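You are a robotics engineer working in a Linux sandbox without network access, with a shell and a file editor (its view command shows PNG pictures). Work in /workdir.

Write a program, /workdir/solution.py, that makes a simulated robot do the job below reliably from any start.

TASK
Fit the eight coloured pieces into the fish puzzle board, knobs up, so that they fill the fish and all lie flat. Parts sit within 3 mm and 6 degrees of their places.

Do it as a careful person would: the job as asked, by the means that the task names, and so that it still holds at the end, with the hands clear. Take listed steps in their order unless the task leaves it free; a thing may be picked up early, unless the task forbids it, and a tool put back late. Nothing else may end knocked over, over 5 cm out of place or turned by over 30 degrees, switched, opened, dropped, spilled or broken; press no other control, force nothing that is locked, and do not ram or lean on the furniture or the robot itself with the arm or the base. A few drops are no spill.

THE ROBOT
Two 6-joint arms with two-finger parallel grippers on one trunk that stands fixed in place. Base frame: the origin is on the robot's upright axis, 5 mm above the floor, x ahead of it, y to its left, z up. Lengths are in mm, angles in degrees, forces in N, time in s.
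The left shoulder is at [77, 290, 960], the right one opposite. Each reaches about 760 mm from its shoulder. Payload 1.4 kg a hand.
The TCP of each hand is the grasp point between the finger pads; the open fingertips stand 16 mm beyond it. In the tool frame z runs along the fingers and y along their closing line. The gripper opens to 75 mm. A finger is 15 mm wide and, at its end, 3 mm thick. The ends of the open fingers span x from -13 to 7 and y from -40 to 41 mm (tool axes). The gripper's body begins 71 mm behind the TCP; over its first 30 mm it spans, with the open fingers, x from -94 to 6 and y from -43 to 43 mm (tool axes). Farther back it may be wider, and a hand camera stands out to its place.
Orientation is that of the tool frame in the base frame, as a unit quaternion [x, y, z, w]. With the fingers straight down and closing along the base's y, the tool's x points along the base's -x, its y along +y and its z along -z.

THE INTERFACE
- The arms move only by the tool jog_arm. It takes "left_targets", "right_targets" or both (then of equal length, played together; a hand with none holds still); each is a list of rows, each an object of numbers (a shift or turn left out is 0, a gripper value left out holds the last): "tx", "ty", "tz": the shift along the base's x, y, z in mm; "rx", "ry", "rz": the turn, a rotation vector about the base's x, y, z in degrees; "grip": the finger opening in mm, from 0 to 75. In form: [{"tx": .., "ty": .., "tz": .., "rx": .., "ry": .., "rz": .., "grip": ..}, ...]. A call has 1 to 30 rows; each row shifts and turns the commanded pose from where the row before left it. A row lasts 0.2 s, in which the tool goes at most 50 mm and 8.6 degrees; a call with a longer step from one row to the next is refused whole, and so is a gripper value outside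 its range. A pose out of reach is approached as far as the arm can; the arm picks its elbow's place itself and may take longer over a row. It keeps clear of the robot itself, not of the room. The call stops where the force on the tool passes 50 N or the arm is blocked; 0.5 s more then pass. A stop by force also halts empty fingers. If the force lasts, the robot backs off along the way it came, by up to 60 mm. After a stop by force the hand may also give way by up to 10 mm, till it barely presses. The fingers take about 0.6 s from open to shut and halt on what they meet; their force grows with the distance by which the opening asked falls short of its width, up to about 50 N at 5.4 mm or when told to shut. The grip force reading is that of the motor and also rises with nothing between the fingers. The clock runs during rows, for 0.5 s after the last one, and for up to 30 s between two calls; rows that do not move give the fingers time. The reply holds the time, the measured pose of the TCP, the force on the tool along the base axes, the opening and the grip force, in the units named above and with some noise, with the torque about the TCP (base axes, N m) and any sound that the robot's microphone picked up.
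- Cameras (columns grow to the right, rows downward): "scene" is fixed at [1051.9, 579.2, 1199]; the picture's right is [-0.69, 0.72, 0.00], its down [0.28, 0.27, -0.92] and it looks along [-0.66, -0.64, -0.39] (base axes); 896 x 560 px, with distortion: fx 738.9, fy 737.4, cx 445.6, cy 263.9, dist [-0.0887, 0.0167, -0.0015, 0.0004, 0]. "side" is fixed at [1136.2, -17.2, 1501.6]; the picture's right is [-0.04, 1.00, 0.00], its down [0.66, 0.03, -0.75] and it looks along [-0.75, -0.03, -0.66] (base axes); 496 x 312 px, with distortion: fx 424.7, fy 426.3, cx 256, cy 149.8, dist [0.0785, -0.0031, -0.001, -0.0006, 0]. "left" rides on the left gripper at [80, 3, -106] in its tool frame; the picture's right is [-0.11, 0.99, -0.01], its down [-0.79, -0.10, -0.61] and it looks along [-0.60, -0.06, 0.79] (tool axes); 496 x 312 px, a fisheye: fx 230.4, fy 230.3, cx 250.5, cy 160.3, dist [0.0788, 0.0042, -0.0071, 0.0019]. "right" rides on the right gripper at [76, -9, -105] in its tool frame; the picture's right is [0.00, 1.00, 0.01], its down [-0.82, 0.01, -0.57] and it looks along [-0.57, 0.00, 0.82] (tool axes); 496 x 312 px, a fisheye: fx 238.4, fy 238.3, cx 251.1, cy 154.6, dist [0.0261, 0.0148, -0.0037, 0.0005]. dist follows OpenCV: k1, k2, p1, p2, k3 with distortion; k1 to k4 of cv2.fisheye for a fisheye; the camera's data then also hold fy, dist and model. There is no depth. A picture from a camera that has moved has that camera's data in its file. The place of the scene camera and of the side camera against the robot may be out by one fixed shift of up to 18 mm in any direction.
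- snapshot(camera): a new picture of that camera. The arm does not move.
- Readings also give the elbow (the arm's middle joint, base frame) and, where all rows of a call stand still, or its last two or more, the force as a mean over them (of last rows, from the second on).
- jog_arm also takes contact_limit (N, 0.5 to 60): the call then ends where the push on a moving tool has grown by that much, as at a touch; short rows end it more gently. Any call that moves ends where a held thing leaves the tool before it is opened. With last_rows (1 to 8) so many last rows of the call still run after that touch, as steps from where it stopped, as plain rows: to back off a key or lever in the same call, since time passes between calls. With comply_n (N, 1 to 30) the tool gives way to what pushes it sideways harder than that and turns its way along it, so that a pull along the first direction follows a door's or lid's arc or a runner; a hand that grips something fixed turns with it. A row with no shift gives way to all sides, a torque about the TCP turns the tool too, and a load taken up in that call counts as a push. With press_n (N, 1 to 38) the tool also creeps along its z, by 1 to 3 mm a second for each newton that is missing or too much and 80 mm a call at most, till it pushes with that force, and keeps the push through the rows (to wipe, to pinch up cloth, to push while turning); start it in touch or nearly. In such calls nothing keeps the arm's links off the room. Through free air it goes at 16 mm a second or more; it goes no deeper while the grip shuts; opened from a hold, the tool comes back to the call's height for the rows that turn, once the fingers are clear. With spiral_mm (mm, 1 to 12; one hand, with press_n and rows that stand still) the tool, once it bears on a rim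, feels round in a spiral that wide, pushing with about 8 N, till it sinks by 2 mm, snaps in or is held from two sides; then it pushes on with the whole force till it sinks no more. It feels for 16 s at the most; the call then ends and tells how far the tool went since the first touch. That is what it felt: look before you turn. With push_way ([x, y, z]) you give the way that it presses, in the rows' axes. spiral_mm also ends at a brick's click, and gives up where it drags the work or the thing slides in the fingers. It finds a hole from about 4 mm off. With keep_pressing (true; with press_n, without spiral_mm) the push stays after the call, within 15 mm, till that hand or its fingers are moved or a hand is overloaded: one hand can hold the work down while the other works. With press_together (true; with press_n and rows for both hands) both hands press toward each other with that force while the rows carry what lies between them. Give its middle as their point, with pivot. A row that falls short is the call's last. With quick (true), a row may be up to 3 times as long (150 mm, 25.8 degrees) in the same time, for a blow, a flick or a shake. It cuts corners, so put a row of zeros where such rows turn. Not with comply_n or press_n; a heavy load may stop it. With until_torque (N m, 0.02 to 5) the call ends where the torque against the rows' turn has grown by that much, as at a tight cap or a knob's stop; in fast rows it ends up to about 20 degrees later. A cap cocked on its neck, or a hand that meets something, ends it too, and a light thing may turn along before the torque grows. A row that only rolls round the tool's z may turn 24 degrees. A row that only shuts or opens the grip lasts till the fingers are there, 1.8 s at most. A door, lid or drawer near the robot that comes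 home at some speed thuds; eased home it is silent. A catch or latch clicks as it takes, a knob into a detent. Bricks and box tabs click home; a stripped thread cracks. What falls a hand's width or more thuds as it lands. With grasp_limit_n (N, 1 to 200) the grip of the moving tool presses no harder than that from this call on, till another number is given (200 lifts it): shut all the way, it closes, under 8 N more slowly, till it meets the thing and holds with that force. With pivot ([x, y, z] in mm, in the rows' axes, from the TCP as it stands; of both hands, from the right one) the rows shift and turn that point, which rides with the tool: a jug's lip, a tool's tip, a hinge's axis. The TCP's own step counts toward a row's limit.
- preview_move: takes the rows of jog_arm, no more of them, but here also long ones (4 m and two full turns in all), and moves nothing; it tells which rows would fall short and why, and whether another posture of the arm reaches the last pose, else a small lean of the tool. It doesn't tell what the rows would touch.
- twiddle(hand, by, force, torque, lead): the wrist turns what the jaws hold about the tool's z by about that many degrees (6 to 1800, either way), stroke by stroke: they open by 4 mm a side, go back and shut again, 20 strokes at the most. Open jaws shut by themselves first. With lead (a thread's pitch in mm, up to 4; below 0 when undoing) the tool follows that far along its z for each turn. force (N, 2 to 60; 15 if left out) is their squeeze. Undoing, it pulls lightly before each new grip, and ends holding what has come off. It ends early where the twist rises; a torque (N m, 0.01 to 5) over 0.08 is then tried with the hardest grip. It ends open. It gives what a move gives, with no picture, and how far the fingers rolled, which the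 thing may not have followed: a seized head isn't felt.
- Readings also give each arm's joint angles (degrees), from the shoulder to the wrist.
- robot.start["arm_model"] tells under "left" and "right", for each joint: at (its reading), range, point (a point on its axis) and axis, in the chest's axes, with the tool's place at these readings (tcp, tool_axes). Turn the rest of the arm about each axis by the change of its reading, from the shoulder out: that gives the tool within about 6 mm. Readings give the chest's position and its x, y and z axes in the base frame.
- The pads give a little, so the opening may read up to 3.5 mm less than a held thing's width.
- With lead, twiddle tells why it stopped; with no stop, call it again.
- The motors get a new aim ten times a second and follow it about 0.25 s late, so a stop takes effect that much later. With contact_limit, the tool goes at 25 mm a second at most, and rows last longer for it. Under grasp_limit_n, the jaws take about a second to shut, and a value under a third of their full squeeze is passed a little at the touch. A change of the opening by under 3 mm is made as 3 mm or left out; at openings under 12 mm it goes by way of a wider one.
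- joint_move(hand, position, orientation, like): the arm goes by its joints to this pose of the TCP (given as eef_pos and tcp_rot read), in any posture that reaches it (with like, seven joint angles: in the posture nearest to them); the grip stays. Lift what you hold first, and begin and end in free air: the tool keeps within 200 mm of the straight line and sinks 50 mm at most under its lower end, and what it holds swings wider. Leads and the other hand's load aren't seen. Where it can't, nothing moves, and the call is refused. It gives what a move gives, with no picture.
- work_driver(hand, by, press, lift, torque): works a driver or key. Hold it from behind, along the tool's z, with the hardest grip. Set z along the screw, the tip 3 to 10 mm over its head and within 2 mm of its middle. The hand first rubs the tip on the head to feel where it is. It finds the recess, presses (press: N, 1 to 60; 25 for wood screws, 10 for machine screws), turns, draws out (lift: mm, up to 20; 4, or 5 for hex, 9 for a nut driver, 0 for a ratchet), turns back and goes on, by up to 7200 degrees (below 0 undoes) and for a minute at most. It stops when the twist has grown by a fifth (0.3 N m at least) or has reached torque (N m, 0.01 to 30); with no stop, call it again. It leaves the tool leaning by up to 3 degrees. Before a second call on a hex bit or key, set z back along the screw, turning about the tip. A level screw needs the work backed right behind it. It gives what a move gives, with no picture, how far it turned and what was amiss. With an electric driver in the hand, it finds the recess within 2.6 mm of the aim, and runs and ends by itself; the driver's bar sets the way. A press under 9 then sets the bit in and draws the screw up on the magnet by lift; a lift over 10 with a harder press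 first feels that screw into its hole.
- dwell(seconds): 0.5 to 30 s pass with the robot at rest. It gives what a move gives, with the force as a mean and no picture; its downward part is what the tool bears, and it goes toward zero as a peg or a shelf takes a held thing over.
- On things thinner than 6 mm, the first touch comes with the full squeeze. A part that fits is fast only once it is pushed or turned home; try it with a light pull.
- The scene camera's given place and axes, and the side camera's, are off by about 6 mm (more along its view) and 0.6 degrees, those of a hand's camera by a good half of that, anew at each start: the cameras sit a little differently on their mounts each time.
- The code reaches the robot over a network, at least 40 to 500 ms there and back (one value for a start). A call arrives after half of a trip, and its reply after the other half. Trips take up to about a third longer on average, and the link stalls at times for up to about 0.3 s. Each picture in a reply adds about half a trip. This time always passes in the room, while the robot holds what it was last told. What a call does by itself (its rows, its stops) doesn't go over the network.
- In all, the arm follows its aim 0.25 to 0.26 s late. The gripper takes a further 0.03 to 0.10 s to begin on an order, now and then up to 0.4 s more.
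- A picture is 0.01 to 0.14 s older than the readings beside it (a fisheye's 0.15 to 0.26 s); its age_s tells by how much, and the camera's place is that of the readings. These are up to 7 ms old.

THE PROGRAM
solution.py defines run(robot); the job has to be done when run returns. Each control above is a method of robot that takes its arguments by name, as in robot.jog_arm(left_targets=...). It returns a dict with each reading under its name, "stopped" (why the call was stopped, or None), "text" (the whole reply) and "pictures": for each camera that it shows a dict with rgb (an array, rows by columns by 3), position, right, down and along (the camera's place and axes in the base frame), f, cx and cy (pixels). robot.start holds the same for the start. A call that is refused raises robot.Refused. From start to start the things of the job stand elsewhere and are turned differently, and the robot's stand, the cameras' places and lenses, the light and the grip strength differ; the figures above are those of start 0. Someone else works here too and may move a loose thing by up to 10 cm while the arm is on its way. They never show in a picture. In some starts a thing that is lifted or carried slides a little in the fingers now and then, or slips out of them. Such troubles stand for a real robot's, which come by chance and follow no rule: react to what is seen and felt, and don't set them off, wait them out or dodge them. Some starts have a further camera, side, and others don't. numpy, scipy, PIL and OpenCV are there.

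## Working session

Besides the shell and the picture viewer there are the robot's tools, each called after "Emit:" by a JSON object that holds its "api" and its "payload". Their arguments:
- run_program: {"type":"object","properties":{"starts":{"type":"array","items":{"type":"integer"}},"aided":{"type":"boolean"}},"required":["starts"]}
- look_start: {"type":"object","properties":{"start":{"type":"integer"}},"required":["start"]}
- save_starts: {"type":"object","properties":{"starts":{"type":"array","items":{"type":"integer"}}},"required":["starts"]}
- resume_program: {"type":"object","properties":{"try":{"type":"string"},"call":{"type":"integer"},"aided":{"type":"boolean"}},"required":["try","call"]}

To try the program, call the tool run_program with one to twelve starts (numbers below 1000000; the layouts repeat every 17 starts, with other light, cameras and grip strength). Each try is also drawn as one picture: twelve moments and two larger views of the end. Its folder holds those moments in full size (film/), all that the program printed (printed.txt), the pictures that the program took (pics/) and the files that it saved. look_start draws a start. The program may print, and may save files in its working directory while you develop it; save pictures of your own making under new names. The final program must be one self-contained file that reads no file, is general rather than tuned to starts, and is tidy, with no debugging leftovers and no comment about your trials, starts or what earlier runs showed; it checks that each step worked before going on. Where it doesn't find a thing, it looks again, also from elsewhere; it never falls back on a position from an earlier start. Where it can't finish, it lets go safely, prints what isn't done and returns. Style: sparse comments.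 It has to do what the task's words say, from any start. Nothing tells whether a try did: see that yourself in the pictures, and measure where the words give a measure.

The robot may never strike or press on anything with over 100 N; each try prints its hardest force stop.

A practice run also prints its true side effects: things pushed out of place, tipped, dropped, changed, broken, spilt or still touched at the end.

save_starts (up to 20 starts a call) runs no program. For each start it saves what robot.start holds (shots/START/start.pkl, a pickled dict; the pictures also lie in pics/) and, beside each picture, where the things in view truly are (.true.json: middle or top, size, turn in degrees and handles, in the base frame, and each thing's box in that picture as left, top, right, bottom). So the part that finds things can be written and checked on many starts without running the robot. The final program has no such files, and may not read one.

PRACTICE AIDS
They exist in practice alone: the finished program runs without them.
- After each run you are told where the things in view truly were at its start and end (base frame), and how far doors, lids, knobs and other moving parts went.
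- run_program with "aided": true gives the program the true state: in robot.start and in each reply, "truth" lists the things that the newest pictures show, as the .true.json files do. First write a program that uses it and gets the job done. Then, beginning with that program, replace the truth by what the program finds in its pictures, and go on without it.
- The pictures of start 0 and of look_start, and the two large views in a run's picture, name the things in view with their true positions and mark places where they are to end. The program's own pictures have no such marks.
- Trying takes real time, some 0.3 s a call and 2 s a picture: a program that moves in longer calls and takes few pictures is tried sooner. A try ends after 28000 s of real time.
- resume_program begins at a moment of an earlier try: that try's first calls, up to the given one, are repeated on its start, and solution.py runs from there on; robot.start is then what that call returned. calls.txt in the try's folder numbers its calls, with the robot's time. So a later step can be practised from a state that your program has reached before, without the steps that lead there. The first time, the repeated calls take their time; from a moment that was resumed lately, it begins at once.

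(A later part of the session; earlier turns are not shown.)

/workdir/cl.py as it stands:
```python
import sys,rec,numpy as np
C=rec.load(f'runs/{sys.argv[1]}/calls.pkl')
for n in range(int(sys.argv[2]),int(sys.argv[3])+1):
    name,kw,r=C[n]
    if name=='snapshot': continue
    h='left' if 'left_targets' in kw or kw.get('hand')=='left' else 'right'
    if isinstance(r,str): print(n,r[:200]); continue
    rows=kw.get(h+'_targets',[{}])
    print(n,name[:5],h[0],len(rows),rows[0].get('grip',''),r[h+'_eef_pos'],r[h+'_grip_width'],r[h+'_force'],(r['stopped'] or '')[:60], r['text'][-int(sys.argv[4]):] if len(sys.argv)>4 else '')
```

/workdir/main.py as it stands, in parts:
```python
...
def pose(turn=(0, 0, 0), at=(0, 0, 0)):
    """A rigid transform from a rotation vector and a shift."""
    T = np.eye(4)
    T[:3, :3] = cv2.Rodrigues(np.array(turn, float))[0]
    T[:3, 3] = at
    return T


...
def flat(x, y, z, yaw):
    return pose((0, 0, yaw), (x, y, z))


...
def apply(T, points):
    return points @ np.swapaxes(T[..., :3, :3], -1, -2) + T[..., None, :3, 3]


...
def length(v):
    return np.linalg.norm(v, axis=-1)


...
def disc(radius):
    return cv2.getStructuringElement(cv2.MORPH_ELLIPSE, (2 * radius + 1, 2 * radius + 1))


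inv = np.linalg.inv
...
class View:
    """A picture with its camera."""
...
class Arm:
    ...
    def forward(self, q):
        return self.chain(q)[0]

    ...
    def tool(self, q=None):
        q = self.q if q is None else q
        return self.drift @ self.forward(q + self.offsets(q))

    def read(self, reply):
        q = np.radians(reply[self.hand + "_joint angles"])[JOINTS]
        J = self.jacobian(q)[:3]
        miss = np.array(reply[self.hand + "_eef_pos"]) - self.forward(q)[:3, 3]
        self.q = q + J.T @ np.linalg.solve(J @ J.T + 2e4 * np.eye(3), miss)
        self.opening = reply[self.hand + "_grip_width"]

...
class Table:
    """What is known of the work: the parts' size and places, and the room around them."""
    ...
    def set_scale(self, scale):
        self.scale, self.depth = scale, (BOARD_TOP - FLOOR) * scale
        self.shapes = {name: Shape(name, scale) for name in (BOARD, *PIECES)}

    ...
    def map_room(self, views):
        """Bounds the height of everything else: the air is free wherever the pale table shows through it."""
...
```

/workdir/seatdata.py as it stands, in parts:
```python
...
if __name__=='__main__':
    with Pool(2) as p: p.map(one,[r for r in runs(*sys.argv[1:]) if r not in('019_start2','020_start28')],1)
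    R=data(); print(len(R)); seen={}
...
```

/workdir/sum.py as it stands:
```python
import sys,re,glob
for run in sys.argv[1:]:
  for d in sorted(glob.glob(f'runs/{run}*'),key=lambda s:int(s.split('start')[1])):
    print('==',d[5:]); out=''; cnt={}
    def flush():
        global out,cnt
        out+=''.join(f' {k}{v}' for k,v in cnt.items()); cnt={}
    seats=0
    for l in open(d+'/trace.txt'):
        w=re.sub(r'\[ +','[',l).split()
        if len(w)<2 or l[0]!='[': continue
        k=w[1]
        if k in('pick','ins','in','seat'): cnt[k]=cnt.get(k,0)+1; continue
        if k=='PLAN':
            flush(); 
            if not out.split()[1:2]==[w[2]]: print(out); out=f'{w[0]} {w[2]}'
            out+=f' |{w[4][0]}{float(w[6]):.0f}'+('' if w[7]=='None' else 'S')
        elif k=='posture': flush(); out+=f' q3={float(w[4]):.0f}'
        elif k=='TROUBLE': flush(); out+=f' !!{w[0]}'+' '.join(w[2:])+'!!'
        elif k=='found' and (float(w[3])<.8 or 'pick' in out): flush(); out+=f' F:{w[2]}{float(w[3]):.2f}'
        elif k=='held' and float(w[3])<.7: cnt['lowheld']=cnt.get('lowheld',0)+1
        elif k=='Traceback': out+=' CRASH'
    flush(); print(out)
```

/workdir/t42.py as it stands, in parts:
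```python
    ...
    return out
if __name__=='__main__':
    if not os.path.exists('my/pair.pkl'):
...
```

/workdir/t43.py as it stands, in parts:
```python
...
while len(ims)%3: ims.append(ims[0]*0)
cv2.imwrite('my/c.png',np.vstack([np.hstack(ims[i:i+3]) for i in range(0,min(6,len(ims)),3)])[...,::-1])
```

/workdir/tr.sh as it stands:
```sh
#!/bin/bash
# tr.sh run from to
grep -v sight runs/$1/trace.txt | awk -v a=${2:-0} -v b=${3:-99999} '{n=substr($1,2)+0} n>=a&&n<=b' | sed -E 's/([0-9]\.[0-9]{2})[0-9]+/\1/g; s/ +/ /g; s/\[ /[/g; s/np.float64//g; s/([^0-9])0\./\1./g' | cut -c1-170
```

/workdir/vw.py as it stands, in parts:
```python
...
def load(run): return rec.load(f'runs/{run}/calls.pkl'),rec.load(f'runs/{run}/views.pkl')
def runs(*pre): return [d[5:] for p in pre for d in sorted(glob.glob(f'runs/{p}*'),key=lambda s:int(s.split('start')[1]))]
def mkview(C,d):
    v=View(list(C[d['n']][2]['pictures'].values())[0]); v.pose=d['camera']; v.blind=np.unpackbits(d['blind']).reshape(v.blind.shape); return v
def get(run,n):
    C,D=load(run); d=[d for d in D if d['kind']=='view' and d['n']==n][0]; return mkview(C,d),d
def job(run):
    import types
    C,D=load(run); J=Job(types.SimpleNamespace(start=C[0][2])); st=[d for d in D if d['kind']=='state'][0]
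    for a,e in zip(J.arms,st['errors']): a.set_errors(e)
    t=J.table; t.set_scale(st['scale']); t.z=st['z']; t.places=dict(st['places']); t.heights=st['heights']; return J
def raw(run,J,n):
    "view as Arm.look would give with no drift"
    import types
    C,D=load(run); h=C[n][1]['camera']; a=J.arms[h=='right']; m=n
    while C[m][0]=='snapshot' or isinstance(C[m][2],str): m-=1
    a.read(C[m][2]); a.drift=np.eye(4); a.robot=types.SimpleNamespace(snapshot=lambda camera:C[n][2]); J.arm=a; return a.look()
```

```bash
cd /workdir && cp -r src src_v5; python sum.py 029; cat > t46.py <<'E'
from vw import *
import sys
for run in runs(*sys.argv[1:]):
    C,D=load(run); last={}
    for n,c in enumerate(C):
        if isinstance(c[2],dict) and c[0] in('snapshot','start') or n==0:
            for x in c[2].get('truth',[]):
                if 'piece' in x['name'] or 'centre' not in x: continue
                k=x['name']
                if k in last and length(np.array(x['centre'])-last[k][1])>1.8: print(run,last[k][0],n,k,last[k][1],x['centre'])
                last[k]=(n,x['centre'])
E
python t46.py 029 028
```

```text
== 029_start36

[60] yellow |l8 pick2 ins8 seat5 |l0 pick2 q3=80 ins5 seat2
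[140] teal |l-10 pick2 q3=69 ins16 seat3
[194] white |l0 pick2 q3=71 ins13 seat3
[245] orange |r8 pick3 ins6 seat7 |r0 pick4 q3=101 ins20 in2 seat3
[362] blue |r0 pick2 !![377]the blue piece has slipped out!! seat6 F:blue0.93 |r0 pick2 q3=89 ins10 seat3
[447] red |r0 !![450]the right arm stopped: out of reach!! |r-10 pick2 !![470]the red piece has slipped out!! seat6 F:red0.89 |r0 pick2 q3=103 ins17 in1 seat2
[547] green |r0 pick2 q3=72 ins22 lowheld1 in1 seat2
[611] purple |r0 pick2 ins12 seat21
== 029_start39

[58] yellow |r26S pick3 |r36 pick3 ins10 seat7 F:yellow0.87 |r36 pick3 q3=56 ins10 in1 seat2
[173] teal |l8S pick2 |r26 pick2 ins13 seat7 F:teal0.80 |r26 pick2 q3=63 ins8 in1 seat3
[294] white |l36 pick1 q3=58 ins27 in1 seat2
[367] orange |r21 !![372]lost sight of the orange piece!! |r-10 pick2 !![392]the orange piece has slipped out!! seat6 F:orange0.78 |r21 pick2 q3=67 ins16 in1 seat3
[471] blue |r0 pick2 !![483]the right arm stopped: stopped in row 10 (right hand): the held thing left the tool; the commanded pose is now the measured one!! seat8 F:blue0.90 |r8 pick3 q3=65 ins16 seat2
[549] red |l21 pick2 q3=65 ins10 in1 seat3
[591] green |r0 pick2 !![606]the green piece has slipped out!! seat6 F:green0.92 |r8 pick2 q3=67 ins12 seat2
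[669] purple |l-10 pick3 q3=50 ins18 lowheld1 seat22
== 029_start42

[59] yellow |r0 pick1 ins18 seat3
[117] teal |r0 !![120]lost sight of the teal piece!! |r-10 pick4 !![141]the right arm stopped: stopped in row 9 (right hand): the held thing left the tool; the commanded pose is now the measured one!! seat2 F:teal0.94 |r15 pick2 ins8 seat7 F:teal0.85 |r0 pick2 q3=91 ins14 seat3
[256] white |l8S pick2 !![270]the left arm stopped: stopped in row 26 (left hand): the held thing left the tool; the commanded pose is now the measured one!! seat4 F:white0.95 |r0 pick2 ins11 seat7 F:white0.90 |r0 pick2 q3=102 ins17 in1 seat2
[401] orange |r0 pick3 q3=78 ins10 seat3
[444] blue |r8 pick2 q3=75 ins14 seat3
[493] red |r0 pick2 !![507]the red piece has slipped out!! seat6 F:red0.93 |r15 pick1 q3=66 ins35 seat2
[617] green |l8S pick2 |r0 pick3 q3=80 ins18 in3 lowheld1 seat2
[696] purple |l8S pick2 |r0 pick2 !![730]the purple piece has slipped out!! seat6 F:purple0.91 |r0 pick3 q3=85 ins18 in1 seat19
== 029_start43

[57] yellow |l8S pick2 |r45 pick2 q3=77 ins23 in1 seat2
[144] teal |r26 pick3 ins6 seat2
[178] white |r15 !![181]lost sight of the white piece!! |r0 pick2 q3=64 ins21 lowheld5 seat4
[252] orange |l31S pick2 |r-10 pick5 ins6 seat7 F:orange0.78 |r0 pick2 q3=61 ins12 lowheld1 in1 seat3
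[375] blue |r21 pick2 !![391]the blue piece has slipped out!! seat6 F:blue0.88 |r21 pick2 q3=69 ins11 seat3
[457] red |r15 pick4 ins4 seat7 |r-10 pick3 q3=68 ins20 seat3
[567] green |l8S pick3 |r26 pick2 !![605]the green piece has slipped out!! seat6 F:green0.84 |r31 pick2 q3=61 ins34 in1 seat3
[715] purple |r31S pick2 |r0 pick4 q3=84 ins13 seat18
== 029_start44
 F:white0.72
[60] yellow |r21 pick5 ins6 seat2
[99] teal |l8S pick2 |r0 pick2 q3=85 ins85 lowheld5 in1 !![307]the teal piece does not go in!! lowheld1 seat2 F:teal0.82 |r0 !![331]lost sight of the teal piece!! F:teal0.86 |r8 pick2 q3=99 ins7 in1 seat2
[370] white |r-10 pick3 !![387]the white piece has slipped out!! seat6 F:white0.82 |r-10 pick2 q3=99 ins15 in1 seat3
[464] orange |l8S pick2 |r0 pick3 q3=84 ins13 in3 seat2
[532] blue |r0 pick2 ins6 seat7 F:blue0.74 |r0 pick1 q3=76 ins12 in1 seat2
[625] red |r21 pick2 ins11 seat4
[670] green |l26S pick5 |r0 pick3 !![713]the green piece has slipped out!! seat6 F:green0.71 |r0 pick2 q3=80 ins23 lowheld1 in1 seat3
[807] purple |r21 pick2 q3=87 ins20 in1 seat28
== 029_start50

[58] yellow |r36S pick5 |r26 pick2 q3=58 ins10 in1 seat3
[125] teal |r31 pick2 q3=58 ins14 in1 seat4
[176] white |r21 pick2 q3=66 ins13 in1 seat2
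[224] orange |r21 !![227]lost sight of the orange piece!! |r26 pick4 !![252]the orange piece has slipped out!! seat6 F:orange0.77 |r21 pick3 q3=61 ins16 in1 seat2
[329] blue |r45S pick3 |r26 pick2 ins3 seat7
[389] red |l8S pick2 |r21 pick2 ins5 seat7 F:red0.88 |r26 pick2 q3=66 ins25 seat2
[522] green |l8S pick4 !![541]the green piece has slipped out!! seat12 F:green0.95 |l8S pick3 |r36 pick2 q3=58 ins28 in2 seat4
[660] purple |r15 pick4 ins12 seat6 |r0 pick3 q3=78 ins10 seat22
== 029_start55

[60] yellow |r-10 pick1 !![75]the yellow piece has slipped out!! seat5 F:yellow0.88 |r0 pick2 q3=139 ins4 seat2
[123] teal |l21 pick2 q3=70 ins13 in1 seat2
[171] white |r0 pick3 ins11 seat3
[216] orange |l8S pick1 |r21 pick4 ins12 seat7 F:orange0.83 |r0 pick2 q3=113 ins10 in1 seat2
[338] blue |r0 pick4 !![356]the blue piece has slipped out!! seat6 F:blue0.84 |r0 pick4 lowheld1 q3=90 ins14 in1 seat4
[435] red |r0 pick2 ins6 seat7 |r0 pick3 q3=75 ins8 seat2
[522] green |l21S pick2 |r0 pick2 q3=104 ins9 lowheld4 in3 seat2
[581] purple |r0 pick1 q3=105 ins21 seat20
029_start36 28 28 pale pink wrapping sheet [677.0, -226.0, 745.0] [700.0, -253.0, 754.0]
029_start36 28 46 pale pink wrapping sheet [700.0, -253.0, 754.0] [677.0, -226.0, 745.0]
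029_start36 46 46 pale pink wrapping sheet [677.0, -226.0, 745.0] [700.0, -253.0, 754.0]
029_start36 46 50 pale pink wrapping sheet [700.0, -253.0, 754.0] [677.0, -226.0, 745.0]
029_start36 50 50 pale pink wrapping sheet [677.0, -226.0, 745.0] [700.0, -253.0, 754.0]
029_start36 50 58 pale pink wrapping sheet [700.0, -253.0, 754.0] [677.0, -226.0, 745.0]
029_start36 58 58 white wrapping sheet [703.0, 139.0, 742.0] [713.0, 131.0, 741.0]
029_start36 58 58 white wrapping sheet [713.0, 131.0, 741.0] [722.0, 138.0, 741.0]
029_start36 58 58 white wrapping sheet [722.0, 138.0, 741.0] [729.0, 133.0, 741.0]
029_start36 58 72 white wrapping sheet [729.0, 133.0, 741.0] [703.0, 139.0, 742.0]
029_start36 152 152 white wrapping sheet [703.0, 139.0, 742.0] [713.0, 131.0, 741.0]
029_start36 152 154 white wrapping sheet [713.0, 131.0, 741.0] [703.0, 139.0, 742.0]
029_start36 154 154 white wrapping sheet [703.0, 139.0, 742.0] [713.0, 131.0, 741.0]
029_start36 154 156 white wrapping sheet [713.0, 131.0, 741.0] [703.0, 139.0, 742.0]
029_start36 156 156 white wrapping sheet [703.0, 139.0, 742.0] [713.0, 131.0, 741.0]
029_start36 156 158 white wrapping sheet [713.0, 131.0, 741.0] [703.0, 139.0, 742.0]
029_start36 158 158 white wrapping sheet [703.0, 139.0, 742.0] [713.0, 131.0, 741.0]
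029_start36 158 160 white wrapping sheet [713.0, 131.0, 741.0] [703.0, 139.0, 742.0]
029_start36 160 160 white wrapping sheet [703.0, 139.0, 742.0] [713.0, 131.0, 741.0]
029_start36 160 162 white wrapping sheet [713.0, 131.0, 741.0] [703.0, 139.0, 742.0]
029_start36 162 162 white wrapping sheet [703.0, 139.0, 742.0] [713.0, 131.0, 741.0]
029_start36 162 164 white wrapping sheet [713.0, 131.0, 741.0] [703.0, 139.0, 742.0]
029_start36 164 164 white wrapping sheet [703.0, 139.0, 742.0] [713.0, 131.0, 741.0]
029_start36 164 166 white wrapping sheet [713.0, 131.0, 741.0] [703.0, 139.0, 742.0]
029_start36 166 166 white wrapping sheet [703.0, 139.0, 742.0] [713.0, 131.0, 741.0]
029_start36 166 168 white wrapping sheet [713.0, 131.0, 741.0] [703.0, 139.0, 742.0]
029_start36 168 168 white wrapping sheet [703.0, 139.0, 742.0] [713.0, 131.0, 741.0]
029_start36 168 170 white wrapping sheet [713.0, 131.0, 741.0] [703.0, 139.0, 742.0]
029_start36 170 170 white wrapping sheet [703.0, 139.0, 742.0] [713.0, 131.0, 741.0]
029_start36 170 172 white wrapping sheet [713.0, 131.0, 741.0] [703.0, 139.0, 742.0]
029_start36 172 172 white wrapping sheet [703.0, 139.0, 742.0] [713.0, 131.0, 741.0]
029_start36 172 174 white wrapping sheet [713.0, 131.0, 741.0] [703.0, 139.0, 742.0]
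029_start36 174 174 white wrapping sheet [703.0, 139.0, 742.0] [713.0, 131.0, 741.0]
029_start36 174 176 white wrapping sheet [713.0, 131.0, 741.0] [703.0, 139.0, 742.0]
029_start36 176 176 white wrapping sheet [703.0, 139.0, 742.0] [713.0, 131.0, 741.0]
029_start36 176 178 white wrapping sheet [713.0, 131.0, 741.0] [703.0, 139.0, 742.0]
029_start36 178 178 white wrapping sheet [703.0, 139.0, 742.0] [713.0, 131.0, 741.0]
029_start36 178 180 white wrapping sheet [713.0, 131.0, 741.0] [703.0, 139.0, 742.0]
029_start36 180 180 white wrapping sheet [703.0, 139.0, 742.0] [713.0, 131.0, 741.0]
029_start36 180 182 white wrapping sheet [713.0, 131.0, 741.0] [703.0, 139.0, 742.0]
029_start36 182 182 white wrapping sheet [703.0, 139.0, 742.0] [713.0, 131.0, 741.0]
029_start36 182 184 white wrapping sheet [713.0, 131.0, 741.0] [703.0, 139.0, 742.0]
029_start36 184 184 white wrapping sheet [703.0, 139.0, 742.0] [713.0, 131.0, 741.0]
029_start36 184 188 white wrapping sheet [713.0, 131.0, 741.0] [703.0, 139.0, 742.0]
029_start36 188 188 white wrapping sheet [703.0, 139.0, 742.0] [713.0, 131.0, 741.0]
029_start36 188 191 white wrapping sheet [713.0, 131.0, 741.0] [703.0, 139.0, 742.0]
029_start36 285 285 white wrapping sheet [703.0, 139.0, 742.0] [713.0, 131.0, 741.0]
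029_start36 365 365 pale pink wrapping sheet [677.0, -226.0, 745.0] [700.0, -253.0, 754.0]
029_start36 365 367 pale pink wrapping sheet [700.0, -253.0, 754.0] [677.0, -226.0, 745.0]
029_start36 367 367 pale pink wrapping sheet [677.0, -226.0, 745.0] [700.0, -253.0, 754.0]
029_start36 367 369 pale pink wrapping sheet [700.0, -253.0, 754.0] [677.0, -226.0, 745.0]
029_start36 369 369 pale pink wrapping sheet [677.0, -226.0, 745.0] [700.0, -253.0, 754.0]
029_start36 369 371 pale pink wrapping sheet [700.0, -253.0, 754.0] [677.0, -226.0, 745.0]
029_start36 371 371 pale pink wrapping sheet [677.0, -226.0, 745.0] [700.0, -253.0, 754.0]
029_start36 371 377 pale pink wrapping sheet [700.0, -253.0, 754.0] [677.0, -226.0, 745.0]
029_start36 377 377 pale pink wrapping sheet [677.0, -226.0, 745.0] [700.0, -253.0, 754.0]
029_start36 377 388 pale pink wrapping sheet [700.0, -253.0, 754.0] [677.0, -226.0, 745.0]
029_start36 388 388 pale pink wrapping sheet [677.0, -226.0, 745.0] [700.0, -253.0, 754.0]
029_start36 388 391 pale pink wrapping sheet [700.0, -253.0, 754.0] [677.0, -226.0, 745.0]
029_start36 391 391 pale pink wrapping sheet [677.0, -226.0, 745.0] [700.0, -253.0, 754.0]
029_start36 391 395 pale pink wrapping sheet [700.0, -253.0, 754.0] [677.0, -226.0, 745.0]
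029_start36 395 395 pale pink wrapping sheet [677.0, -226.0, 745.0] [700.0, -253.0, 754.0]
029_start36 395 399 pale pink wrapping sheet [700.0, -253.0, 754.0] [677.0, -226.0, 745.0]
029_start36 407 407 pale pink wrapping sheet [677.0, -226.0, 745.0] [700.0, -253.0, 754.0]
029_start36 407 409 pale pink wrapping sheet [700.0, -253.0, 754.0] [677.0, -226.0, 745.0]
029_start36 409 409 pale pink wrapping sheet [677.0, -226.0, 745.0] [700.0, -253.0, 754.0]
029_start36 409 411 pale pink wrapping sheet [700.0, -253.0, 754.0] [677.0, -226.0, 745.0]
029_start36 411 411 pale pink wrapping sheet [677.0, -226.0, 745.0] [700.0, -253.0, 754.0]
029_start36 411 413 pale pink wrapping sheet [700.0, -253.0, 754.0] [677.0, -226.0, 745.0]
029_start36 413 413 pale pink wrapping sheet [677.0, -226.0, 745.0] [700.0, -253.0, 754.0]
029_start36 413 417 pale pink wrapping sheet [700.0, -253.0, 754.0] [677.0, -226.0, 745.0]
029_start36 417 417 pale pink wrapping sheet [677.0, -226.0, 745.0] [700.0, -253.0, 754.0]
029_start36 417 419 pale pink wrapping sheet [700.0, -253.0, 754.0] [677.0, -226.0, 745.0]
029_start36 419 419 pale pink wrapping sheet [677.0, -226.0, 745.0] [700.0, -253.0, 754.0]
029_start36 419 421 pale pink wrapping sheet [700.0, -253.0, 754.0] [677.0, -226.0, 745.0]
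029_start36 421 421 pale pink wrapping sheet [677.0, -226.0, 745.0] [700.0, -253.0, 754.0]
029_start36 421 423 pale pink wrapping sheet [700.0, -253.0, 754.0] [677.0, -226.0, 745.0]
029_start36 423 423 pale pink wrapping sheet [677.0, -226.0, 745.0] [700.0, -253.0, 754.0]
029_start36 423 425 pale pink wrapping sheet [700.0, -253.0, 754.0] [677.0, -226.0, 745.0]
029_start36 425 425 pale pink wrapping sheet [677.0, -226.0, 745.0] [700.0, -253.0, 754.0]
029_start36 425 427 pale pink wrapping sheet [700.0, -253.0, 754.0] [677.0, -226.0, 745.0]
029_start36 427 427 pale pink wrapping sheet [677.0, -226.0, 745.0] [700.0, -253.0, 754.0]
029_start36 427 429 pale pink wrapping sheet [700.0, -253.0, 754.0] [677.0, -226.0, 745.0]
029_start36 429 429 pale pink wrapping sheet [677.0, -226.0, 745.0] [700.0, -253.0, 754.0]
029_start36 429 431 pale pink wrapping sheet [700.0, -253.0, 754.0] [677.0, -226.0, 745.0]
029_start36 431 431 pale pink wrapping sheet [677.0, -226.0, 745.0] [700.0, -253.0, 754.0]
029_start36 431 433 pale pink wrapping sheet [700.0, -253.0, 754.0] [677.0, -226.0, 745.0]
029_start36 433 433 pale pink wrapping sheet [677.0, -226.0, 745.0] [700.0, -253.0, 754.0]
029_start36 433 435 pale pink wrapping sheet [700.0, -253.0, 754.0] [677.0, -226.0, 745.0]
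029_start36 435 435 pale pink wrapping sheet [677.0, -226.0, 745.0] [700.0, -253.0, 754.0]
029_start36 435 437 pale pink wrapping sheet [700.0, -253.0, 754.0] [677.0, -226.0, 745.0]
029_start36 437 437 pale pink wrapping sheet [677.0, -226.0, 745.0] [700.0, -253.0, 754.0]
029_start36 437 441 pale pink wrapping sheet [700.0, -253.0, 754.0] [677.0, -226.0, 745.0]
029_start36 441 441 pale pink wrapping sheet [677.0, -226.0, 745.0] [700.0, -253.0, 754.0]
029_start36 441 445 pale pink wrapping sheet [700.0, -253.0, 754.0] [677.0, -226.0, 745.0]
029_start36 470 470 pale pink wrapping sheet [677.0, -226.0, 745.0] [700.0, -253.0, 754.0]
029_start36 470 476 pale pink wrapping sheet [700.0, -253.0, 754.0] [677.0, -226.0, 745.0]
029_start36 476 476 pale pink wrapping sheet [677.0, -226.0, 745.0] [700.0, -253.0, 754.0]
029_start36 476 481 pale pink wrapping sheet [700.0, -253.0, 754.0] [677.0, -226.0, 745.0]
029_start36 483 483 pale pink wrapping sheet [677.0, -226.0, 745.0] [700.0, -253.0, 754.0]
029_start36 483 489 pale pink wrapping sheet [700.0, -253.0, 754.0] [677.0, -226.0, 745.0]
029_start36 489 489 pale pink wrapping sheet [677.0, -226.0, 745.0] [700.0, -253.0, 754.0]
029_start36 489 493 pale pink wrapping sheet [700.0, -253.0, 754.0] [677.0, -226.0, 745.0]
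029_start36 493 493 pale pink wrapping sheet [677.0, -226.0, 745.0] [700.0, -253.0, 754.0]
029_start36 493 496 pale pink wrapping sheet [700.0, -253.0, 754.0] [677.0, -226.0, 745.0]
029_start36 498 498 pale pink wrapping sheet [677.0, -226.0, 745.0] [700.0, -253.0, 754.0]
029_start36 498 500 pale pink wrapping sheet [700.0, -253.0, 754.0] [677.0, -226.0, 745.0]
029_start36 505 505 pale pink wrapping sheet [677.0, -226.0, 745.0] [700.0, -253.0, 754.0]
029_start36 505 507 pale pink wrapping sheet [700.0, -253.0, 754.0] [677.0, -226.0, 745.0]
029_start36 507 507 pale pink wrapping sheet [677.0, -226.0, 745.0] [700.0, -253.0, 754.0]
029_start36 507 509 pale pink wrapping sheet [700.0, -253.0, 754.0] [677.0, -226.0, 745.0]
029_start36 509 509 pale pink wrapping sheet [677.0, -226.0, 745.0] [700.0, -253.0, 754.0]
029_start36 509 511 pale pink wrapping sheet [700.0, -253.0, 754.0] [677.0, -226.0, 745.0]
029_start36 511 511 pale pink wrapping sheet [677.0, -226.0, 745.0] [700.0, -253.0, 754.0]
< truncated lines 185-7884 >
...g sheet [881.0, -369.0, 743.0] [792.0, -340.0, 745.0]
028_start49 556 556 pale pink wrapping sheet [792.0, -340.0, 745.0] [820.0, -382.0, 753.0]
028_start49 556 556 pale pink wrapping sheet [820.0, -382.0, 753.0] [881.0, -369.0, 743.0]
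028_start49 556 558 pale pink wrapping sheet [881.0, -369.0, 743.0] [792.0, -340.0, 745.0]
028_start49 558 558 pale pink wrapping sheet [792.0, -340.0, 745.0] [820.0, -382.0, 753.0]
028_start49 558 558 pale pink wrapping sheet [820.0, -382.0, 753.0] [881.0, -369.0, 743.0]
028_start49 558 560 pale pink wrapping sheet [881.0, -369.0, 743.0] [792.0, -340.0, 745.0]
028_start49 560 560 pale pink wrapping sheet [792.0, -340.0, 745.0] [820.0, -382.0, 753.0]
028_start49 560 560 pale pink wrapping sheet [820.0, -382.0, 753.0] [881.0, -369.0, 743.0]
028_start49 560 562 pale pink wrapping sheet [881.0, -369.0, 743.0] [792.0, -340.0, 745.0]
028_start49 562 562 pale pink wrapping sheet [792.0, -340.0, 745.0] [820.0, -382.0, 753.0]
028_start49 562 562 pale pink wrapping sheet [820.0, -382.0, 753.0] [881.0, -369.0, 743.0]
028_start49 562 564 pale pink wrapping sheet [881.0, -369.0, 743.0] [792.0, -340.0, 745.0]
028_start49 564 564 pale pink wrapping sheet [792.0, -340.0, 745.0] [820.0, -382.0, 753.0]
028_start49 564 564 pale pink wrapping sheet [820.0, -382.0, 753.0] [881.0, -369.0, 743.0]
028_start49 564 566 pale pink wrapping sheet [881.0, -369.0, 743.0] [792.0, -340.0, 745.0]
028_start49 566 566 pale pink wrapping sheet [792.0, -340.0, 745.0] [820.0, -382.0, 753.0]
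028_start49 566 566 pale pink wrapping sheet [820.0, -382.0, 753.0] [881.0, -369.0, 743.0]
028_start49 566 568 pale pink wrapping sheet [881.0, -369.0, 743.0] [792.0, -340.0, 745.0]
028_start49 568 568 pale pink wrapping sheet [792.0, -340.0, 745.0] [820.0, -382.0, 753.0]
028_start49 568 568 pale pink wrapping sheet [820.0, -382.0, 753.0] [881.0, -369.0, 743.0]
028_start49 568 570 pale pink wrapping sheet [881.0, -369.0, 743.0] [792.0, -340.0, 745.0]
028_start49 570 570 pale pink wrapping sheet [792.0, -340.0, 745.0] [820.0, -382.0, 753.0]
028_start49 570 570 pale pink wrapping sheet [820.0, -382.0, 753.0] [881.0, -369.0, 743.0]
028_start49 570 572 pale pink wrapping sheet [881.0, -369.0, 743.0] [792.0, -340.0, 745.0]
028_start49 572 572 pale pink wrapping sheet [792.0, -340.0, 745.0] [820.0, -382.0, 753.0]
028_start49 572 572 pale pink wrapping sheet [820.0, -382.0, 753.0] [881.0, -369.0, 743.0]
028_start49 572 574 pale pink wrapping sheet [881.0, -369.0, 743.0] [792.0, -340.0, 745.0]
028_start49 574 574 pale pink wrapping sheet [792.0, -340.0, 745.0] [820.0, -382.0, 753.0]
028_start49 574 574 pale pink wrapping sheet [820.0, -382.0, 753.0] [881.0, -369.0, 743.0]
028_start49 574 578 pale pink wrapping sheet [881.0, -369.0, 743.0] [792.0, -340.0, 745.0]
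028_start49 578 578 pale pink wrapping sheet [792.0, -340.0, 745.0] [820.0, -382.0, 753.0]
028_start49 578 612 pale pink wrapping sheet [820.0, -382.0, 753.0] [792.0, -340.0, 745.0]
028_start49 612 612 pale pink wrapping sheet [792.0, -340.0, 745.0] [820.0, -382.0, 753.0]
028_start49 612 612 pale pink wrapping sheet [820.0, -382.0, 753.0] [881.0, -369.0, 743.0]
028_start49 512 612 white wrapping sheet [829.0, 18.0, 741.0] [819.0, 26.0, 742.0]
028_start49 612 612 white wrapping sheet [819.0, 26.0, 742.0] [829.0, 18.0, 741.0]
028_start49 612 618 pale pink wrapping sheet [881.0, -369.0, 743.0] [792.0, -340.0, 745.0]
028_start49 618 618 pale pink wrapping sheet [792.0, -340.0, 745.0] [820.0, -382.0, 753.0]
028_start49 618 618 pale pink wrapping sheet [820.0, -382.0, 753.0] [881.0, -369.0, 743.0]
028_start49 618 621 pale pink wrapping sheet [881.0, -369.0, 743.0] [792.0, -340.0, 745.0]
028_start49 621 621 pale pink wrapping sheet [792.0, -340.0, 745.0] [820.0, -382.0, 753.0]
028_start49 621 621 pale pink wrapping sheet [820.0, -382.0, 753.0] [881.0, -369.0, 743.0]
028_start49 612 621 white wrapping sheet [829.0, 18.0, 741.0] [819.0, 26.0, 742.0]
028_start49 621 621 white wrapping sheet [819.0, 26.0, 742.0] [829.0, 18.0, 741.0]
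028_start49 621 624 pale pink wrapping sheet [881.0, -369.0, 743.0] [792.0, -340.0, 745.0]
028_start49 624 624 pale pink wrapping sheet [792.0, -340.0, 745.0] [820.0, -382.0, 753.0]
028_start49 624 624 pale pink wrapping sheet [820.0, -382.0, 753.0] [881.0, -369.0, 743.0]
028_start49 621 624 white wrapping sheet [829.0, 18.0, 741.0] [819.0, 26.0, 742.0]
028_start49 624 624 white wrapping sheet [819.0, 26.0, 742.0] [829.0, 18.0, 741.0]
028_start49 624 627 pale pink wrapping sheet [881.0, -369.0, 743.0] [792.0, -340.0, 745.0]
028_start49 627 627 pale pink wrapping sheet [792.0, -340.0, 745.0] [820.0, -382.0, 753.0]
028_start49 627 627 pale pink wrapping sheet [820.0, -382.0, 753.0] [881.0, -369.0, 743.0]
028_start49 624 627 white wrapping sheet [829.0, 18.0, 741.0] [819.0, 26.0, 742.0]
028_start49 627 627 white wrapping sheet [819.0, 26.0, 742.0] [829.0, 18.0, 741.0]
028_start49 627 630 pale pink wrapping sheet [881.0, -369.0, 743.0] [792.0, -340.0, 745.0]
028_start49 630 630 pale pink wrapping sheet [792.0, -340.0, 745.0] [820.0, -382.0, 753.0]
028_start49 630 630 pale pink wrapping sheet [820.0, -382.0, 753.0] [881.0, -369.0, 743.0]
028_start49 627 630 white wrapping sheet [829.0, 18.0, 741.0] [819.0, 26.0, 742.0]
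028_start49 630 630 white wrapping sheet [819.0, 26.0, 742.0] [829.0, 18.0, 741.0]
028_start49 630 634 pale pink wrapping sheet [881.0, -369.0, 743.0] [792.0, -340.0, 745.0]
028_start49 634 634 pale pink wrapping sheet [792.0, -340.0, 745.0] [820.0, -382.0, 753.0]
028_start49 634 634 pale pink wrapping sheet [820.0, -382.0, 753.0] [881.0, -369.0, 743.0]
028_start49 634 637 pale pink wrapping sheet [881.0, -369.0, 743.0] [792.0, -340.0, 745.0]
028_start49 637 637 pale pink wrapping sheet [792.0, -340.0, 745.0] [820.0, -382.0, 753.0]
028_start49 637 637 pale pink wrapping sheet [820.0, -382.0, 753.0] [881.0, -369.0, 743.0]
028_start49 630 637 white wrapping sheet [829.0, 18.0, 741.0] [819.0, 26.0, 742.0]
028_start49 637 637 white wrapping sheet [819.0, 26.0, 742.0] [829.0, 18.0, 741.0]
028_start49 637 637 white wrapping sheet [829.0, 18.0, 741.0] [837.0, 25.0, 741.0]
028_start49 637 639 pale pink wrapping sheet [881.0, -369.0, 743.0] [792.0, -340.0, 745.0]
028_start49 639 639 pale pink wrapping sheet [792.0, -340.0, 745.0] [820.0, -382.0, 753.0]
028_start49 639 639 pale pink wrapping sheet [820.0, -382.0, 753.0] [881.0, -369.0, 743.0]
028_start49 637 639 white wrapping sheet [837.0, 25.0, 741.0] [819.0, 26.0, 742.0]
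028_start49 639 639 white wrapping sheet [819.0, 26.0, 742.0] [829.0, 18.0, 741.0]
028_start49 639 639 white wrapping sheet [829.0, 18.0, 741.0] [837.0, 25.0, 741.0]
028_start49 639 641 pale pink wrapping sheet [881.0, -369.0, 743.0] [792.0, -340.0, 745.0]
028_start49 641 641 pale pink wrapping sheet [792.0, -340.0, 745.0] [820.0, -382.0, 753.0]
028_start49 641 641 pale pink wrapping sheet [820.0, -382.0, 753.0] [881.0, -369.0, 743.0]
028_start49 639 641 white wrapping sheet [837.0, 25.0, 741.0] [819.0, 26.0, 742.0]
028_start49 641 641 white wrapping sheet [819.0, 26.0, 742.0] [829.0, 18.0, 741.0]
028_start49 641 641 white wrapping sheet [829.0, 18.0, 741.0] [837.0, 25.0, 741.0]
028_start49 641 643 pale pink wrapping sheet [881.0, -369.0, 743.0] [792.0, -340.0, 745.0]
028_start49 643 643 pale pink wrapping sheet [792.0, -340.0, 745.0] [820.0, -382.0, 753.0]
028_start49 643 643 pale pink wrapping sheet [820.0, -382.0, 753.0] [881.0, -369.0, 743.0]
028_start49 641 643 white wrapping sheet [837.0, 25.0, 741.0] [819.0, 26.0, 742.0]
028_start49 643 643 white wrapping sheet [819.0, 26.0, 742.0] [829.0, 18.0, 741.0]
028_start49 643 643 white wrapping sheet [829.0, 18.0, 741.0] [837.0, 25.0, 741.0]
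028_start49 643 645 pale pink wrapping sheet [881.0, -369.0, 743.0] [792.0, -340.0, 745.0]
028_start49 645 645 pale pink wrapping sheet [792.0, -340.0, 745.0] [820.0, -382.0, 753.0]
028_start49 645 645 pale pink wrapping sheet [820.0, -382.0, 753.0] [881.0, -369.0, 743.0]
028_start49 643 645 white wrapping sheet [837.0, 25.0, 741.0] [819.0, 26.0, 742.0]
028_start49 645 645 white wrapping sheet [819.0, 26.0, 742.0] [829.0, 18.0, 741.0]
028_start49 645 645 white wrapping sheet [829.0, 18.0, 741.0] [837.0, 25.0, 741.0]
028_start49 645 647 pale pink wrapping sheet [881.0, -369.0, 743.0] [792.0, -340.0, 745.0]
028_start49 647 647 pale pink wrapping sheet [792.0, -340.0, 745.0] [820.0, -382.0, 753.0]
028_start49 647 647 pale pink wrapping sheet [820.0, -382.0, 753.0] [881.0, -369.0, 743.0]
028_start49 645 647 white wrapping sheet [837.0, 25.0, 741.0] [819.0, 26.0, 742.0]
028_start49 647 647 white wrapping sheet [819.0, 26.0, 742.0] [829.0, 18.0, 741.0]
028_start49 647 647 white wrapping sheet [829.0, 18.0, 741.0] [837.0, 25.0, 741.0]
028_start49 647 650 pale pink wrapping sheet [881.0, -369.0, 743.0] [792.0, -340.0, 745.0]
028_start49 650 650 pale pink wrapping sheet [792.0, -340.0, 745.0] [820.0, -382.0, 753.0]
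028_start49 650 650 pale pink wrapping sheet [820.0, -382.0, 753.0] [881.0, -369.0, 743.0]
028_start49 647 650 white wrapping sheet [837.0, 25.0, 741.0] [819.0, 26.0, 742.0]
028_start49 650 650 white wrapping sheet [819.0, 26.0, 742.0] [829.0, 18.0, 741.0]
028_start49 650 652 pale pink wrapping sheet [881.0, -369.0, 743.0] [792.0, -340.0, 745.0]
028_start49 652 652 pale pink wrapping sheet [792.0, -340.0, 745.0] [820.0, -382.0, 753.0]
028_start49 652 652 pale pink wrapping sheet [820.0, -382.0, 753.0] [881.0, -369.0, 743.0]
028_start49 650 652 white wrapping sheet [829.0, 18.0, 741.0] [819.0, 26.0, 742.0]
028_start49 652 652 white wrapping sheet [819.0, 26.0, 742.0] [829.0, 18.0, 741.0]
028_start49 652 652 white wrapping sheet [829.0, 18.0, 741.0] [837.0, 25.0, 741.0]
028_start49 652 654 pale pink wrapping sheet [881.0, -369.0, 743.0] [792.0, -340.0, 745.0]
028_start49 654 654 pale pink wrapping sheet [792.0, -340.0, 745.0] [820.0, -382.0, 753.0]
028_start49 654 654 pale pink wrapping sheet [820.0, -382.0, 753.0] [881.0, -369.0, 743.0]
028_start49 652 654 white wrapping sheet [837.0, 25.0, 741.0] [819.0, 26.0, 742.0]
028_start49 654 654 white wrapping sheet [819.0, 26.0, 742.0] [829.0, 18.0, 741.0]
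028_start49 654 654 white wrapping sheet [829.0, 18.0, 741.0] [837.0, 25.0, 741.0]
028_start49 654 656 pale pink wrapping sheet [881.0, -369.0, 743.0] [792.0, -340.0, 745.0]
028_start49 656 656 pale pink wrapping sheet [792.0, -340.0, 745.0] [820.0, -382.0, 753.0]
028_start49 656 656 pale pink wrapping sheet [820.0, -382.0, 753.0] [881.0, -369.0, 743.0]
028_start49 654 656 white wrapping sheet [837.0, 25.0, 741.0] [819.0, 26.0, 742.0]
028_start49 656 656 white wrapping sheet [819.0, 26.0, 742.0] [829.0, 18.0, 741.0]
028_start49 656 656 white wrapping sheet [829.0, 18.0, 741.0] [837.0, 25.0, 741.0]
028_start49 656 658 pale pink wrapping sheet [881.0, -369.0, 743.0] [792.0, -340.0, 745.0]
028_start49 658 658 pale pink wrapping sheet [792.0, -340.0, 745.0] [820.0, -382.0, 753.0]
028_start49 658 658 pale pink wrapping sheet [820.0, -382.0, 753.0] [881.0, -369.0, 743.0]
028_start49 656 658 white wrapping sheet [837.0, 25.0, 741.0] [819.0, 26.0, 742.0]
028_start49 658 658 white wrapping sheet [819.0, 26.0, 742.0] [829.0, 18.0, 741.0]
028_start49 658 658 white wrapping sheet [829.0, 18.0, 741.0] [837.0, 25.0, 741.0]
028_start49 658 660 pale pink wrapping sheet [881.0, -369.0, 743.0] [792.0, -340.0, 745.0]
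028_start49 660 660 pale pink wrapping sheet [792.0, -340.0, 745.0] [820.0, -382.0, 753.0]
028_start49 660 660 pale pink wrapping sheet [820.0, -382.0, 753.0] [881.0, -369.0, 743.0]
028_start49 658 660 white wrapping sheet [837.0, 25.0, 741.0] [819.0, 26.0, 742.0]
028_start49 660 660 white wrapping sheet [819.0, 26.0, 742.0] [829.0, 18.0, 741.0]
028_start49 660 660 white wrapping sheet [829.0, 18.0, 741.0] [837.0, 25.0, 741.0]
028_start49 660 662 pale pink wrapping sheet [881.0, -369.0, 743.0] [792.0, -340.0, 745.0]
028_start49 662 662 pale pink wrapping sheet [792.0, -340.0, 745.0] [820.0, -382.0, 753.0]
028_start49 662 662 pale pink wrapping sheet [820.0, -382.0, 753.0] [881.0, -369.0, 743.0]
028_start49 660 662 white wrapping sheet [837.0, 25.0, 741.0] [819.0, 26.0, 742.0]
028_start49 662 662 white wrapping sheet [819.0, 26.0, 742.0] [829.0, 18.0, 741.0]
028_start49 662 662 white wrapping sheet [829.0, 18.0, 741.0] [837.0, 25.0, 741.0]
028_start49 662 664 pale pink wrapping sheet [881.0, -369.0, 743.0] [792.0, -340.0, 745.0]
028_start49 664 664 pale pink wrapping sheet [792.0, -340.0, 745.0] [820.0, -382.0, 753.0]
028_start49 664 664 pale pink wrapping sheet [820.0, -382.0, 753.0] [881.0, -369.0, 743.0]
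028_start49 662 664 white wrapping sheet [837.0, 25.0, 741.0] [819.0, 26.0, 742.0]
028_start49 664 664 white wrapping sheet [819.0, 26.0, 742.0] [829.0, 18.0, 741.0]
028_start49 664 664 white wrapping sheet [829.0, 18.0, 741.0] [837.0, 25.0, 741.0]
028_start49 664 666 pale pink wrapping sheet [881.0, -369.0, 743.0] [792.0, -340.0, 745.0]
028_start49 666 666 pale pink wrapping sheet [792.0, -340.0, 745.0] [820.0, -382.0, 753.0]
028_start49 666 666 pale pink wrapping sheet [820.0, -382.0, 753.0] [881.0, -369.0, 743.0]
028_start49 664 666 white wrapping sheet [837.0, 25.0, 741.0] [819.0, 26.0, 742.0]
028_start49 666 666 white wrapping sheet [819.0, 26.0, 742.0] [829.0, 18.0, 741.0]
028_start49 666 666 white wrapping sheet [829.0, 18.0, 741.0] [837.0, 25.0, 741.0]
028_start49 666 668 pale pink wrapping sheet [881.0, -369.0, 743.0] [792.0, -340.0, 745.0]
028_start49 668 668 pale pink wrapping sheet [792.0, -340.0, 745.0] [820.0, -382.0, 753.0]
028_start49 668 668 pale pink wrapping sheet [820.0, -382.0, 753.0] [881.0, -369.0, 743.0]
028_start49 666 668 white wrapping sheet [837.0, 25.0, 741.0] [819.0, 26.0, 742.0]
028_start49 668 668 white wrapping sheet [819.0, 26.0, 742.0] [829.0, 18.0, 741.0]
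028_start49 668 668 white wrapping sheet [829.0, 18.0, 741.0] [837.0, 25.0, 741.0]
028_start49 668 672 pale pink wrapping sheet [881.0, -369.0, 743.0] [792.0, -340.0, 745.0]
028_start49 672 672 pale pink wrapping sheet [792.0, -340.0, 745.0] [820.0, -382.0, 753.0]
028_start49 672 672 pale pink wrapping sheet [820.0, -382.0, 753.0] [881.0, -369.0, 743.0]
028_start49 668 672 white wrapping sheet [837.0, 25.0, 741.0] [819.0, 26.0, 742.0]
028_start49 672 672 white wrapping sheet [819.0, 26.0, 742.0] [829.0, 18.0, 741.0]
028_start49 672 675 pale pink wrapping sheet [881.0, -369.0, 743.0] [792.0, -340.0, 745.0]
028_start49 675 675 pale pink wrapping sheet [792.0, -340.0, 745.0] [820.0, -382.0, 753.0]
028_start49 675 675 pale pink wrapping sheet [820.0, -382.0, 753.0] [881.0, -369.0, 743.0]
028_start49 675 679 pale pink wrapping sheet [881.0, -369.0, 743.0] [792.0, -340.0, 745.0]
028_start49 679 679 pale pink wrapping sheet [792.0, -340.0, 745.0] [820.0, -382.0, 753.0]
028_start49 672 679 white wrapping sheet [829.0, 18.0, 741.0] [819.0, 26.0, 742.0]
028_start49 679 679 white wrapping sheet [819.0, 26.0, 742.0] [829.0, 18.0, 741.0]
```

```bash
cd /workdir && sed -i "s/if 'piece' in x\['name'\] or 'centre' not in x: continue/if not ('carton' in x['name'] or 'board' in x['name']) or 'centre' not in x: continue/" t46.py && python t46.py 029 028 | head -12; ./tr.sh 029_start44 668 700 | cut -c1-110 | head -20
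```

```text
029_start44 670 674 flat table carton first short flap [595.0, 173.0, 815.0] [598.0, 169.0, 815.0]
029_start44 670 674 flat table carton back long flap [579.0, 246.0, 820.0] [581.0, 241.0, 820.0]
029_start44 670 674 flat table carton front long flap [630.0, 239.0, 820.0] [632.0, 236.0, 820.0]
029_start44 670 674 flat table carton [605.0, 242.0, 780.0] [606.0, 239.0, 780.0]
029_start44 634 674 flat table carton second short flap [614.0, 312.0, 815.0] [614.0, 308.0, 815.0]
[668] seat red .89 True [.23 -.64 .25] [-1.37 -.75]
[670] seat red .85 True [.34 .46 -.69] [-1.03 1.04]
[670] parallax 1.95 -.26
[670] PLAN green 3.41 left lean 25.99 [360. 8.]
[676] pick [-.15 .48 -4.98 .22 .24 .1 ] .92 .02
[678] pick [.3 -.26 -1.94 .09 -.01 .33] .91 -.67
[680] pick [-1.82 .94 -2.52 .42 .48 -.17] .93 -.73
[682] pick [-1.04 .38 -1.97 .15 .33 .08] .92 -.42
[684] pick [-.55 .06 -1.03 .03 .14 .16] .93 -.43
[686] held green .91 0 [-.05 -.13 .19 -.09 -.03 -.14] 10.6
[689] held green .91 0 [.04 -.07 -.03 -.23 -.08 .03] 10.6
[694] PLAN green .05 right lean 7.01e-15 None
```

```bash
cd /workdir && python cl.py 029_start44 668 676 | cut -c1-220 | head -12; cat > t47.py <<'E'
from vw import *
np.set_printoptions(suppress=True,precision=0,linewidth=200)
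run='029_start44'; C,D=load(run); J=job(run); t=J.table; a=J.arms[0]
for n in range(671,675):
    if C[n][0]=='jog_arm' and 'left_targets' in C[n][1]:
        m=n-1
        while C[m][0]=='snapshot': m-=1
        a.read(C[m][2]); T=a.forward(a.q); E=a.tool()@inv(T)
        for r in C[n][1]['left_targets']:
            T[:3,3]+=[r['tx'],r['ty'],r['tz']]; T[:3,:3]=pose(np.radians([r['rx'],r['ry'],r['rz']]))[:3,:3]@T[:3,:3]
            print(n,T[:3,3]-[0,0,t.z],np.degrees(np.arctan2(-T[1,0],-T[0,0])).round())
        a.read(C[n][2]); print('end',a.tool()[:3,3]-[0,0,t.z])
H=t.heights; sub=H[(np.arange(100,340,16)+760)//8][:,(np.arange(500,700,16)-120)//8]; print(sub.T)
print([x for x in C[670][2]['truth'] if x['name']=='flat table carton'],t.z)
E
python t47.py | head -60
```

```text
669 jog_a r 20 75.0 [458.0, -82.9, 871.6] 74.5 [-5.6, -5.4, -1.4]  
671 jog_a r 22 75.0 [248.1, -418.3, 959.1] 74.5 [4.1, -0.8, 2.2]  
672 joint l 1  [259.9, 417.0, 965.5] 75.0 [-0.1, 0.1, 0.0]  
673 jog_a l 22 32.0 [567.5, 90.6, 820.1] 32.2 [-9.4, 4.3, -0.6]  
675 jog_a l 9  [571.9, 90.8, 779.4] 32.2 [-1.9, 0.1, 2.5]  
673 [267. 418. 215.] 23.0
673 [276. 417. 213.] 23.0
673 [288. 415. 208.] 22.0
673 [304. 411. 202.] 20.0
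673 [323. 406. 195.] 17.0
673 [346. 398. 186.] 15.0
673 [371. 386. 176.] 12.0
673 [397. 371. 166.] 8.0
673 [423. 352. 155.] 5.0
673 [449. 330. 144.] 2.0
673 [472. 305. 134.] -2.0
673 [494. 278. 123.] -5.0
673 [512. 250. 114.] -8.0
673 [528. 222. 104.] -11.0
673 [541. 195.  96.] -13.0
673 [551. 170.  89.] -16.0
673 [559. 147.  82.] -18.0
673 [564. 126.  77.] -19.0
673 [566. 111.  72.] -21.0
673 [566.  99.  68.] -22.0
673 [566.  92.  66.] -22.0
673 [567.  90.  65.] -23.0
end [573. 100.  75.]
[[  0.   0.   0.   0.   0.   0.   0.   0.   0.   0.   0.   0.   0.   0.   0.]
 [  0.   0.   0.   0.   0.   0.   0.   0.   0.   0.   0.   0.   0.   0.   0.]
 [  0.   0.   0.   0.   0.   0.   0.   0.   0.   0.   2.   2.   2.   2.   3.]
 [  0.   0.   0.   0.   0.   0.   0.   0.   0.   7.  65.  82.  82.  82.  77.]
 [  0.   0.   0.   0.   0.   0.   0.   7.  22.  43. 106. 110. 110. 110. 108.]
 [  0.   0.   0.   0.   0.   0.   2.  56.  88.  94. 108. 110. 110. 110. 108.]
 [  0.   0.   0.   0.   0.   0.  17.  83.  90.  94. 103. 107. 107. 107. 103.]
 [  0.   0.   0.   0.   0.   0.  28.  85.  90.  91.  96.  98. 100. 100.  97.]
 [  0.   0.   0.   0.   0.   5.  57.  82.  87.  88.  89.  91.  92.  92.  91.]
 [  0.   0.   0.   0.   0.   7.  58.  76.  80.  80.  82.  82.  84.  87.  86.]
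 [  0.   0.   0.   0.   0.   4.  43.  69.  72.  72.  72.  74.  77.  78.  78.]
 [  0.   0.   0.   0.   0.   0.  17.  46.  57.  61.  66.  67.  68.  69.  70.]
 [  0.   0.   0.   0.   0.   0.   1.   4.  13.  32.  46.  50.  50.  55.  56.]]
[{'name': 'flat table carton', 'centre': [605.0, 242.0, 780.0], 'size': [187.0, 99.0, 65.0], 'yaw': 82.0, 'tilt': 0, 'foot_top_z': [748.0, 813.0]}] 747.159601655528
```

```bash
cd /workdir && cat > t48.py <<'E'
from vw import *
import sys,pickle,os
from multiprocessing import Pool
def prep(run):
    f=f'my/room_{run}.pkl'
    if os.path.exists(f): return pickle.load(open(f,'rb'))
    C,D=load(run); J=job(run); st=[d for d in D if d['kind']=='state'][0]; V=[]; box={}
    for n in range(1,st['n']+1):
        if C[n][0]=='snapshot':
            v=raw(run,J,n); V.append((list(C[n][2]['pictures'].values())[0],v.pose,np.packbits(v.blind)))
            for x in C[n][2]['truth']:
                if 'foot_top_z' in x and 'size' in x and 'puzzle' not in x['name'] and 'flap' not in x['name']: box[x['name'],round(x['centre'][0])]=x
    out=dict(V=V,box=box,st=st,start=C[0][2]['pictures']); pickle.dump(out,open(f,'wb')); return out
def setup(run):
    d=prep(run); t=Table(); st=d['st']; t.set_scale(st['scale']); t.z=st['z']; t.places=dict(st['places']); V=[]
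    for p,T,b in d['V']:
        v=View(p); v.pose=T; v.blind=np.unpackbits(b).reshape(v.blind.shape); V.append(v)
    H=np.zeros(t.heights.shape)
    for x in d['box'].values():
        P=apply(inv(flat(*x['centre'][:2],0,np.radians(x.get('yaw',0)))),t.CELLS@np.eye(2,3))
        H=np.maximum(H,(np.abs(P[...,:2])<np.array(x['size'][:2])/2).all(-1)*(x['foot_top_z'][1]-t.z))
    return t,V,H
def one(run):
    t,V,H=setup(run); t.map_room(V); near=cv2.dilate(t.work_area,disc(8))>0
    miss=((H>40)&(t.heights<H-20)&near).sum(); false=((cv2.dilate(H,disc(3))==0)&(t.heights>5)&(t.work_area>0)).sum()
    im=np.dstack([t.heights*1.5,t.work_area*70,H*1.5]).clip(0,255).astype(np.uint8)[::-1].transpose(1,0,2)[::-1].copy()
    im=cv2.resize(im,None,fx=1.5,fy=1.5); cv2.putText(im,run[4:],(3,138),0,.4,(255,255,255))
    return run,miss,((H>40)&near).sum(),false,im
if __name__=='__main__':
    with Pool(2) as p: R=p.map(one,[r for r in runs(*sys.argv[1:]) if r!='020_start28'],1)
    print('; '.join(f"{r[0].replace('_start','_')} {r[1]}/{r[2]} f{r[3]}" for r in R)); print(sum(r[1] for r in R),sum(r[3] for r in R))
    ims=[r[4] for r in R]
    while len(ims)%5: ims.append(ims[0]*0)
    cv2.imwrite('my/c.png',np.vstack([np.hstack(ims[i:i+5]) for i in range(0,len(ims),5)]))
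E
python t48.py 020 025 028 029
```

```text
020_2 0/144 f4; 020_5 25/128 f0; 020_6 3/91 f0; 020_7 4/52 f0; 020_8 3/6 f0; 020_9 15/17 f0; 020_10 23/204 f2; 025_3 2/17 f0; 025_5 25/128 f0; 025_11 8/61 f0; 025_12 4/56 f6; 025_13 5/150 f0; 025_14 0/127 f9; 028_34 8/138 f0; 028_35 7/199 f0; 028_37 7/21 f0; 028_38 27/133 f1; 028_40 22/114 f0; 028_41 0/55 f0; 028_45 7/61 f0; 028_49 14/90 f0; 029_36 0/163 f8; 029_39 16/125 f0; 029_42 5/6 f0; 029_43 3/17 f0; 029_44 83/197 f0; 029_50 5/87 f0; 029_55 19/133 f4
340 34
```

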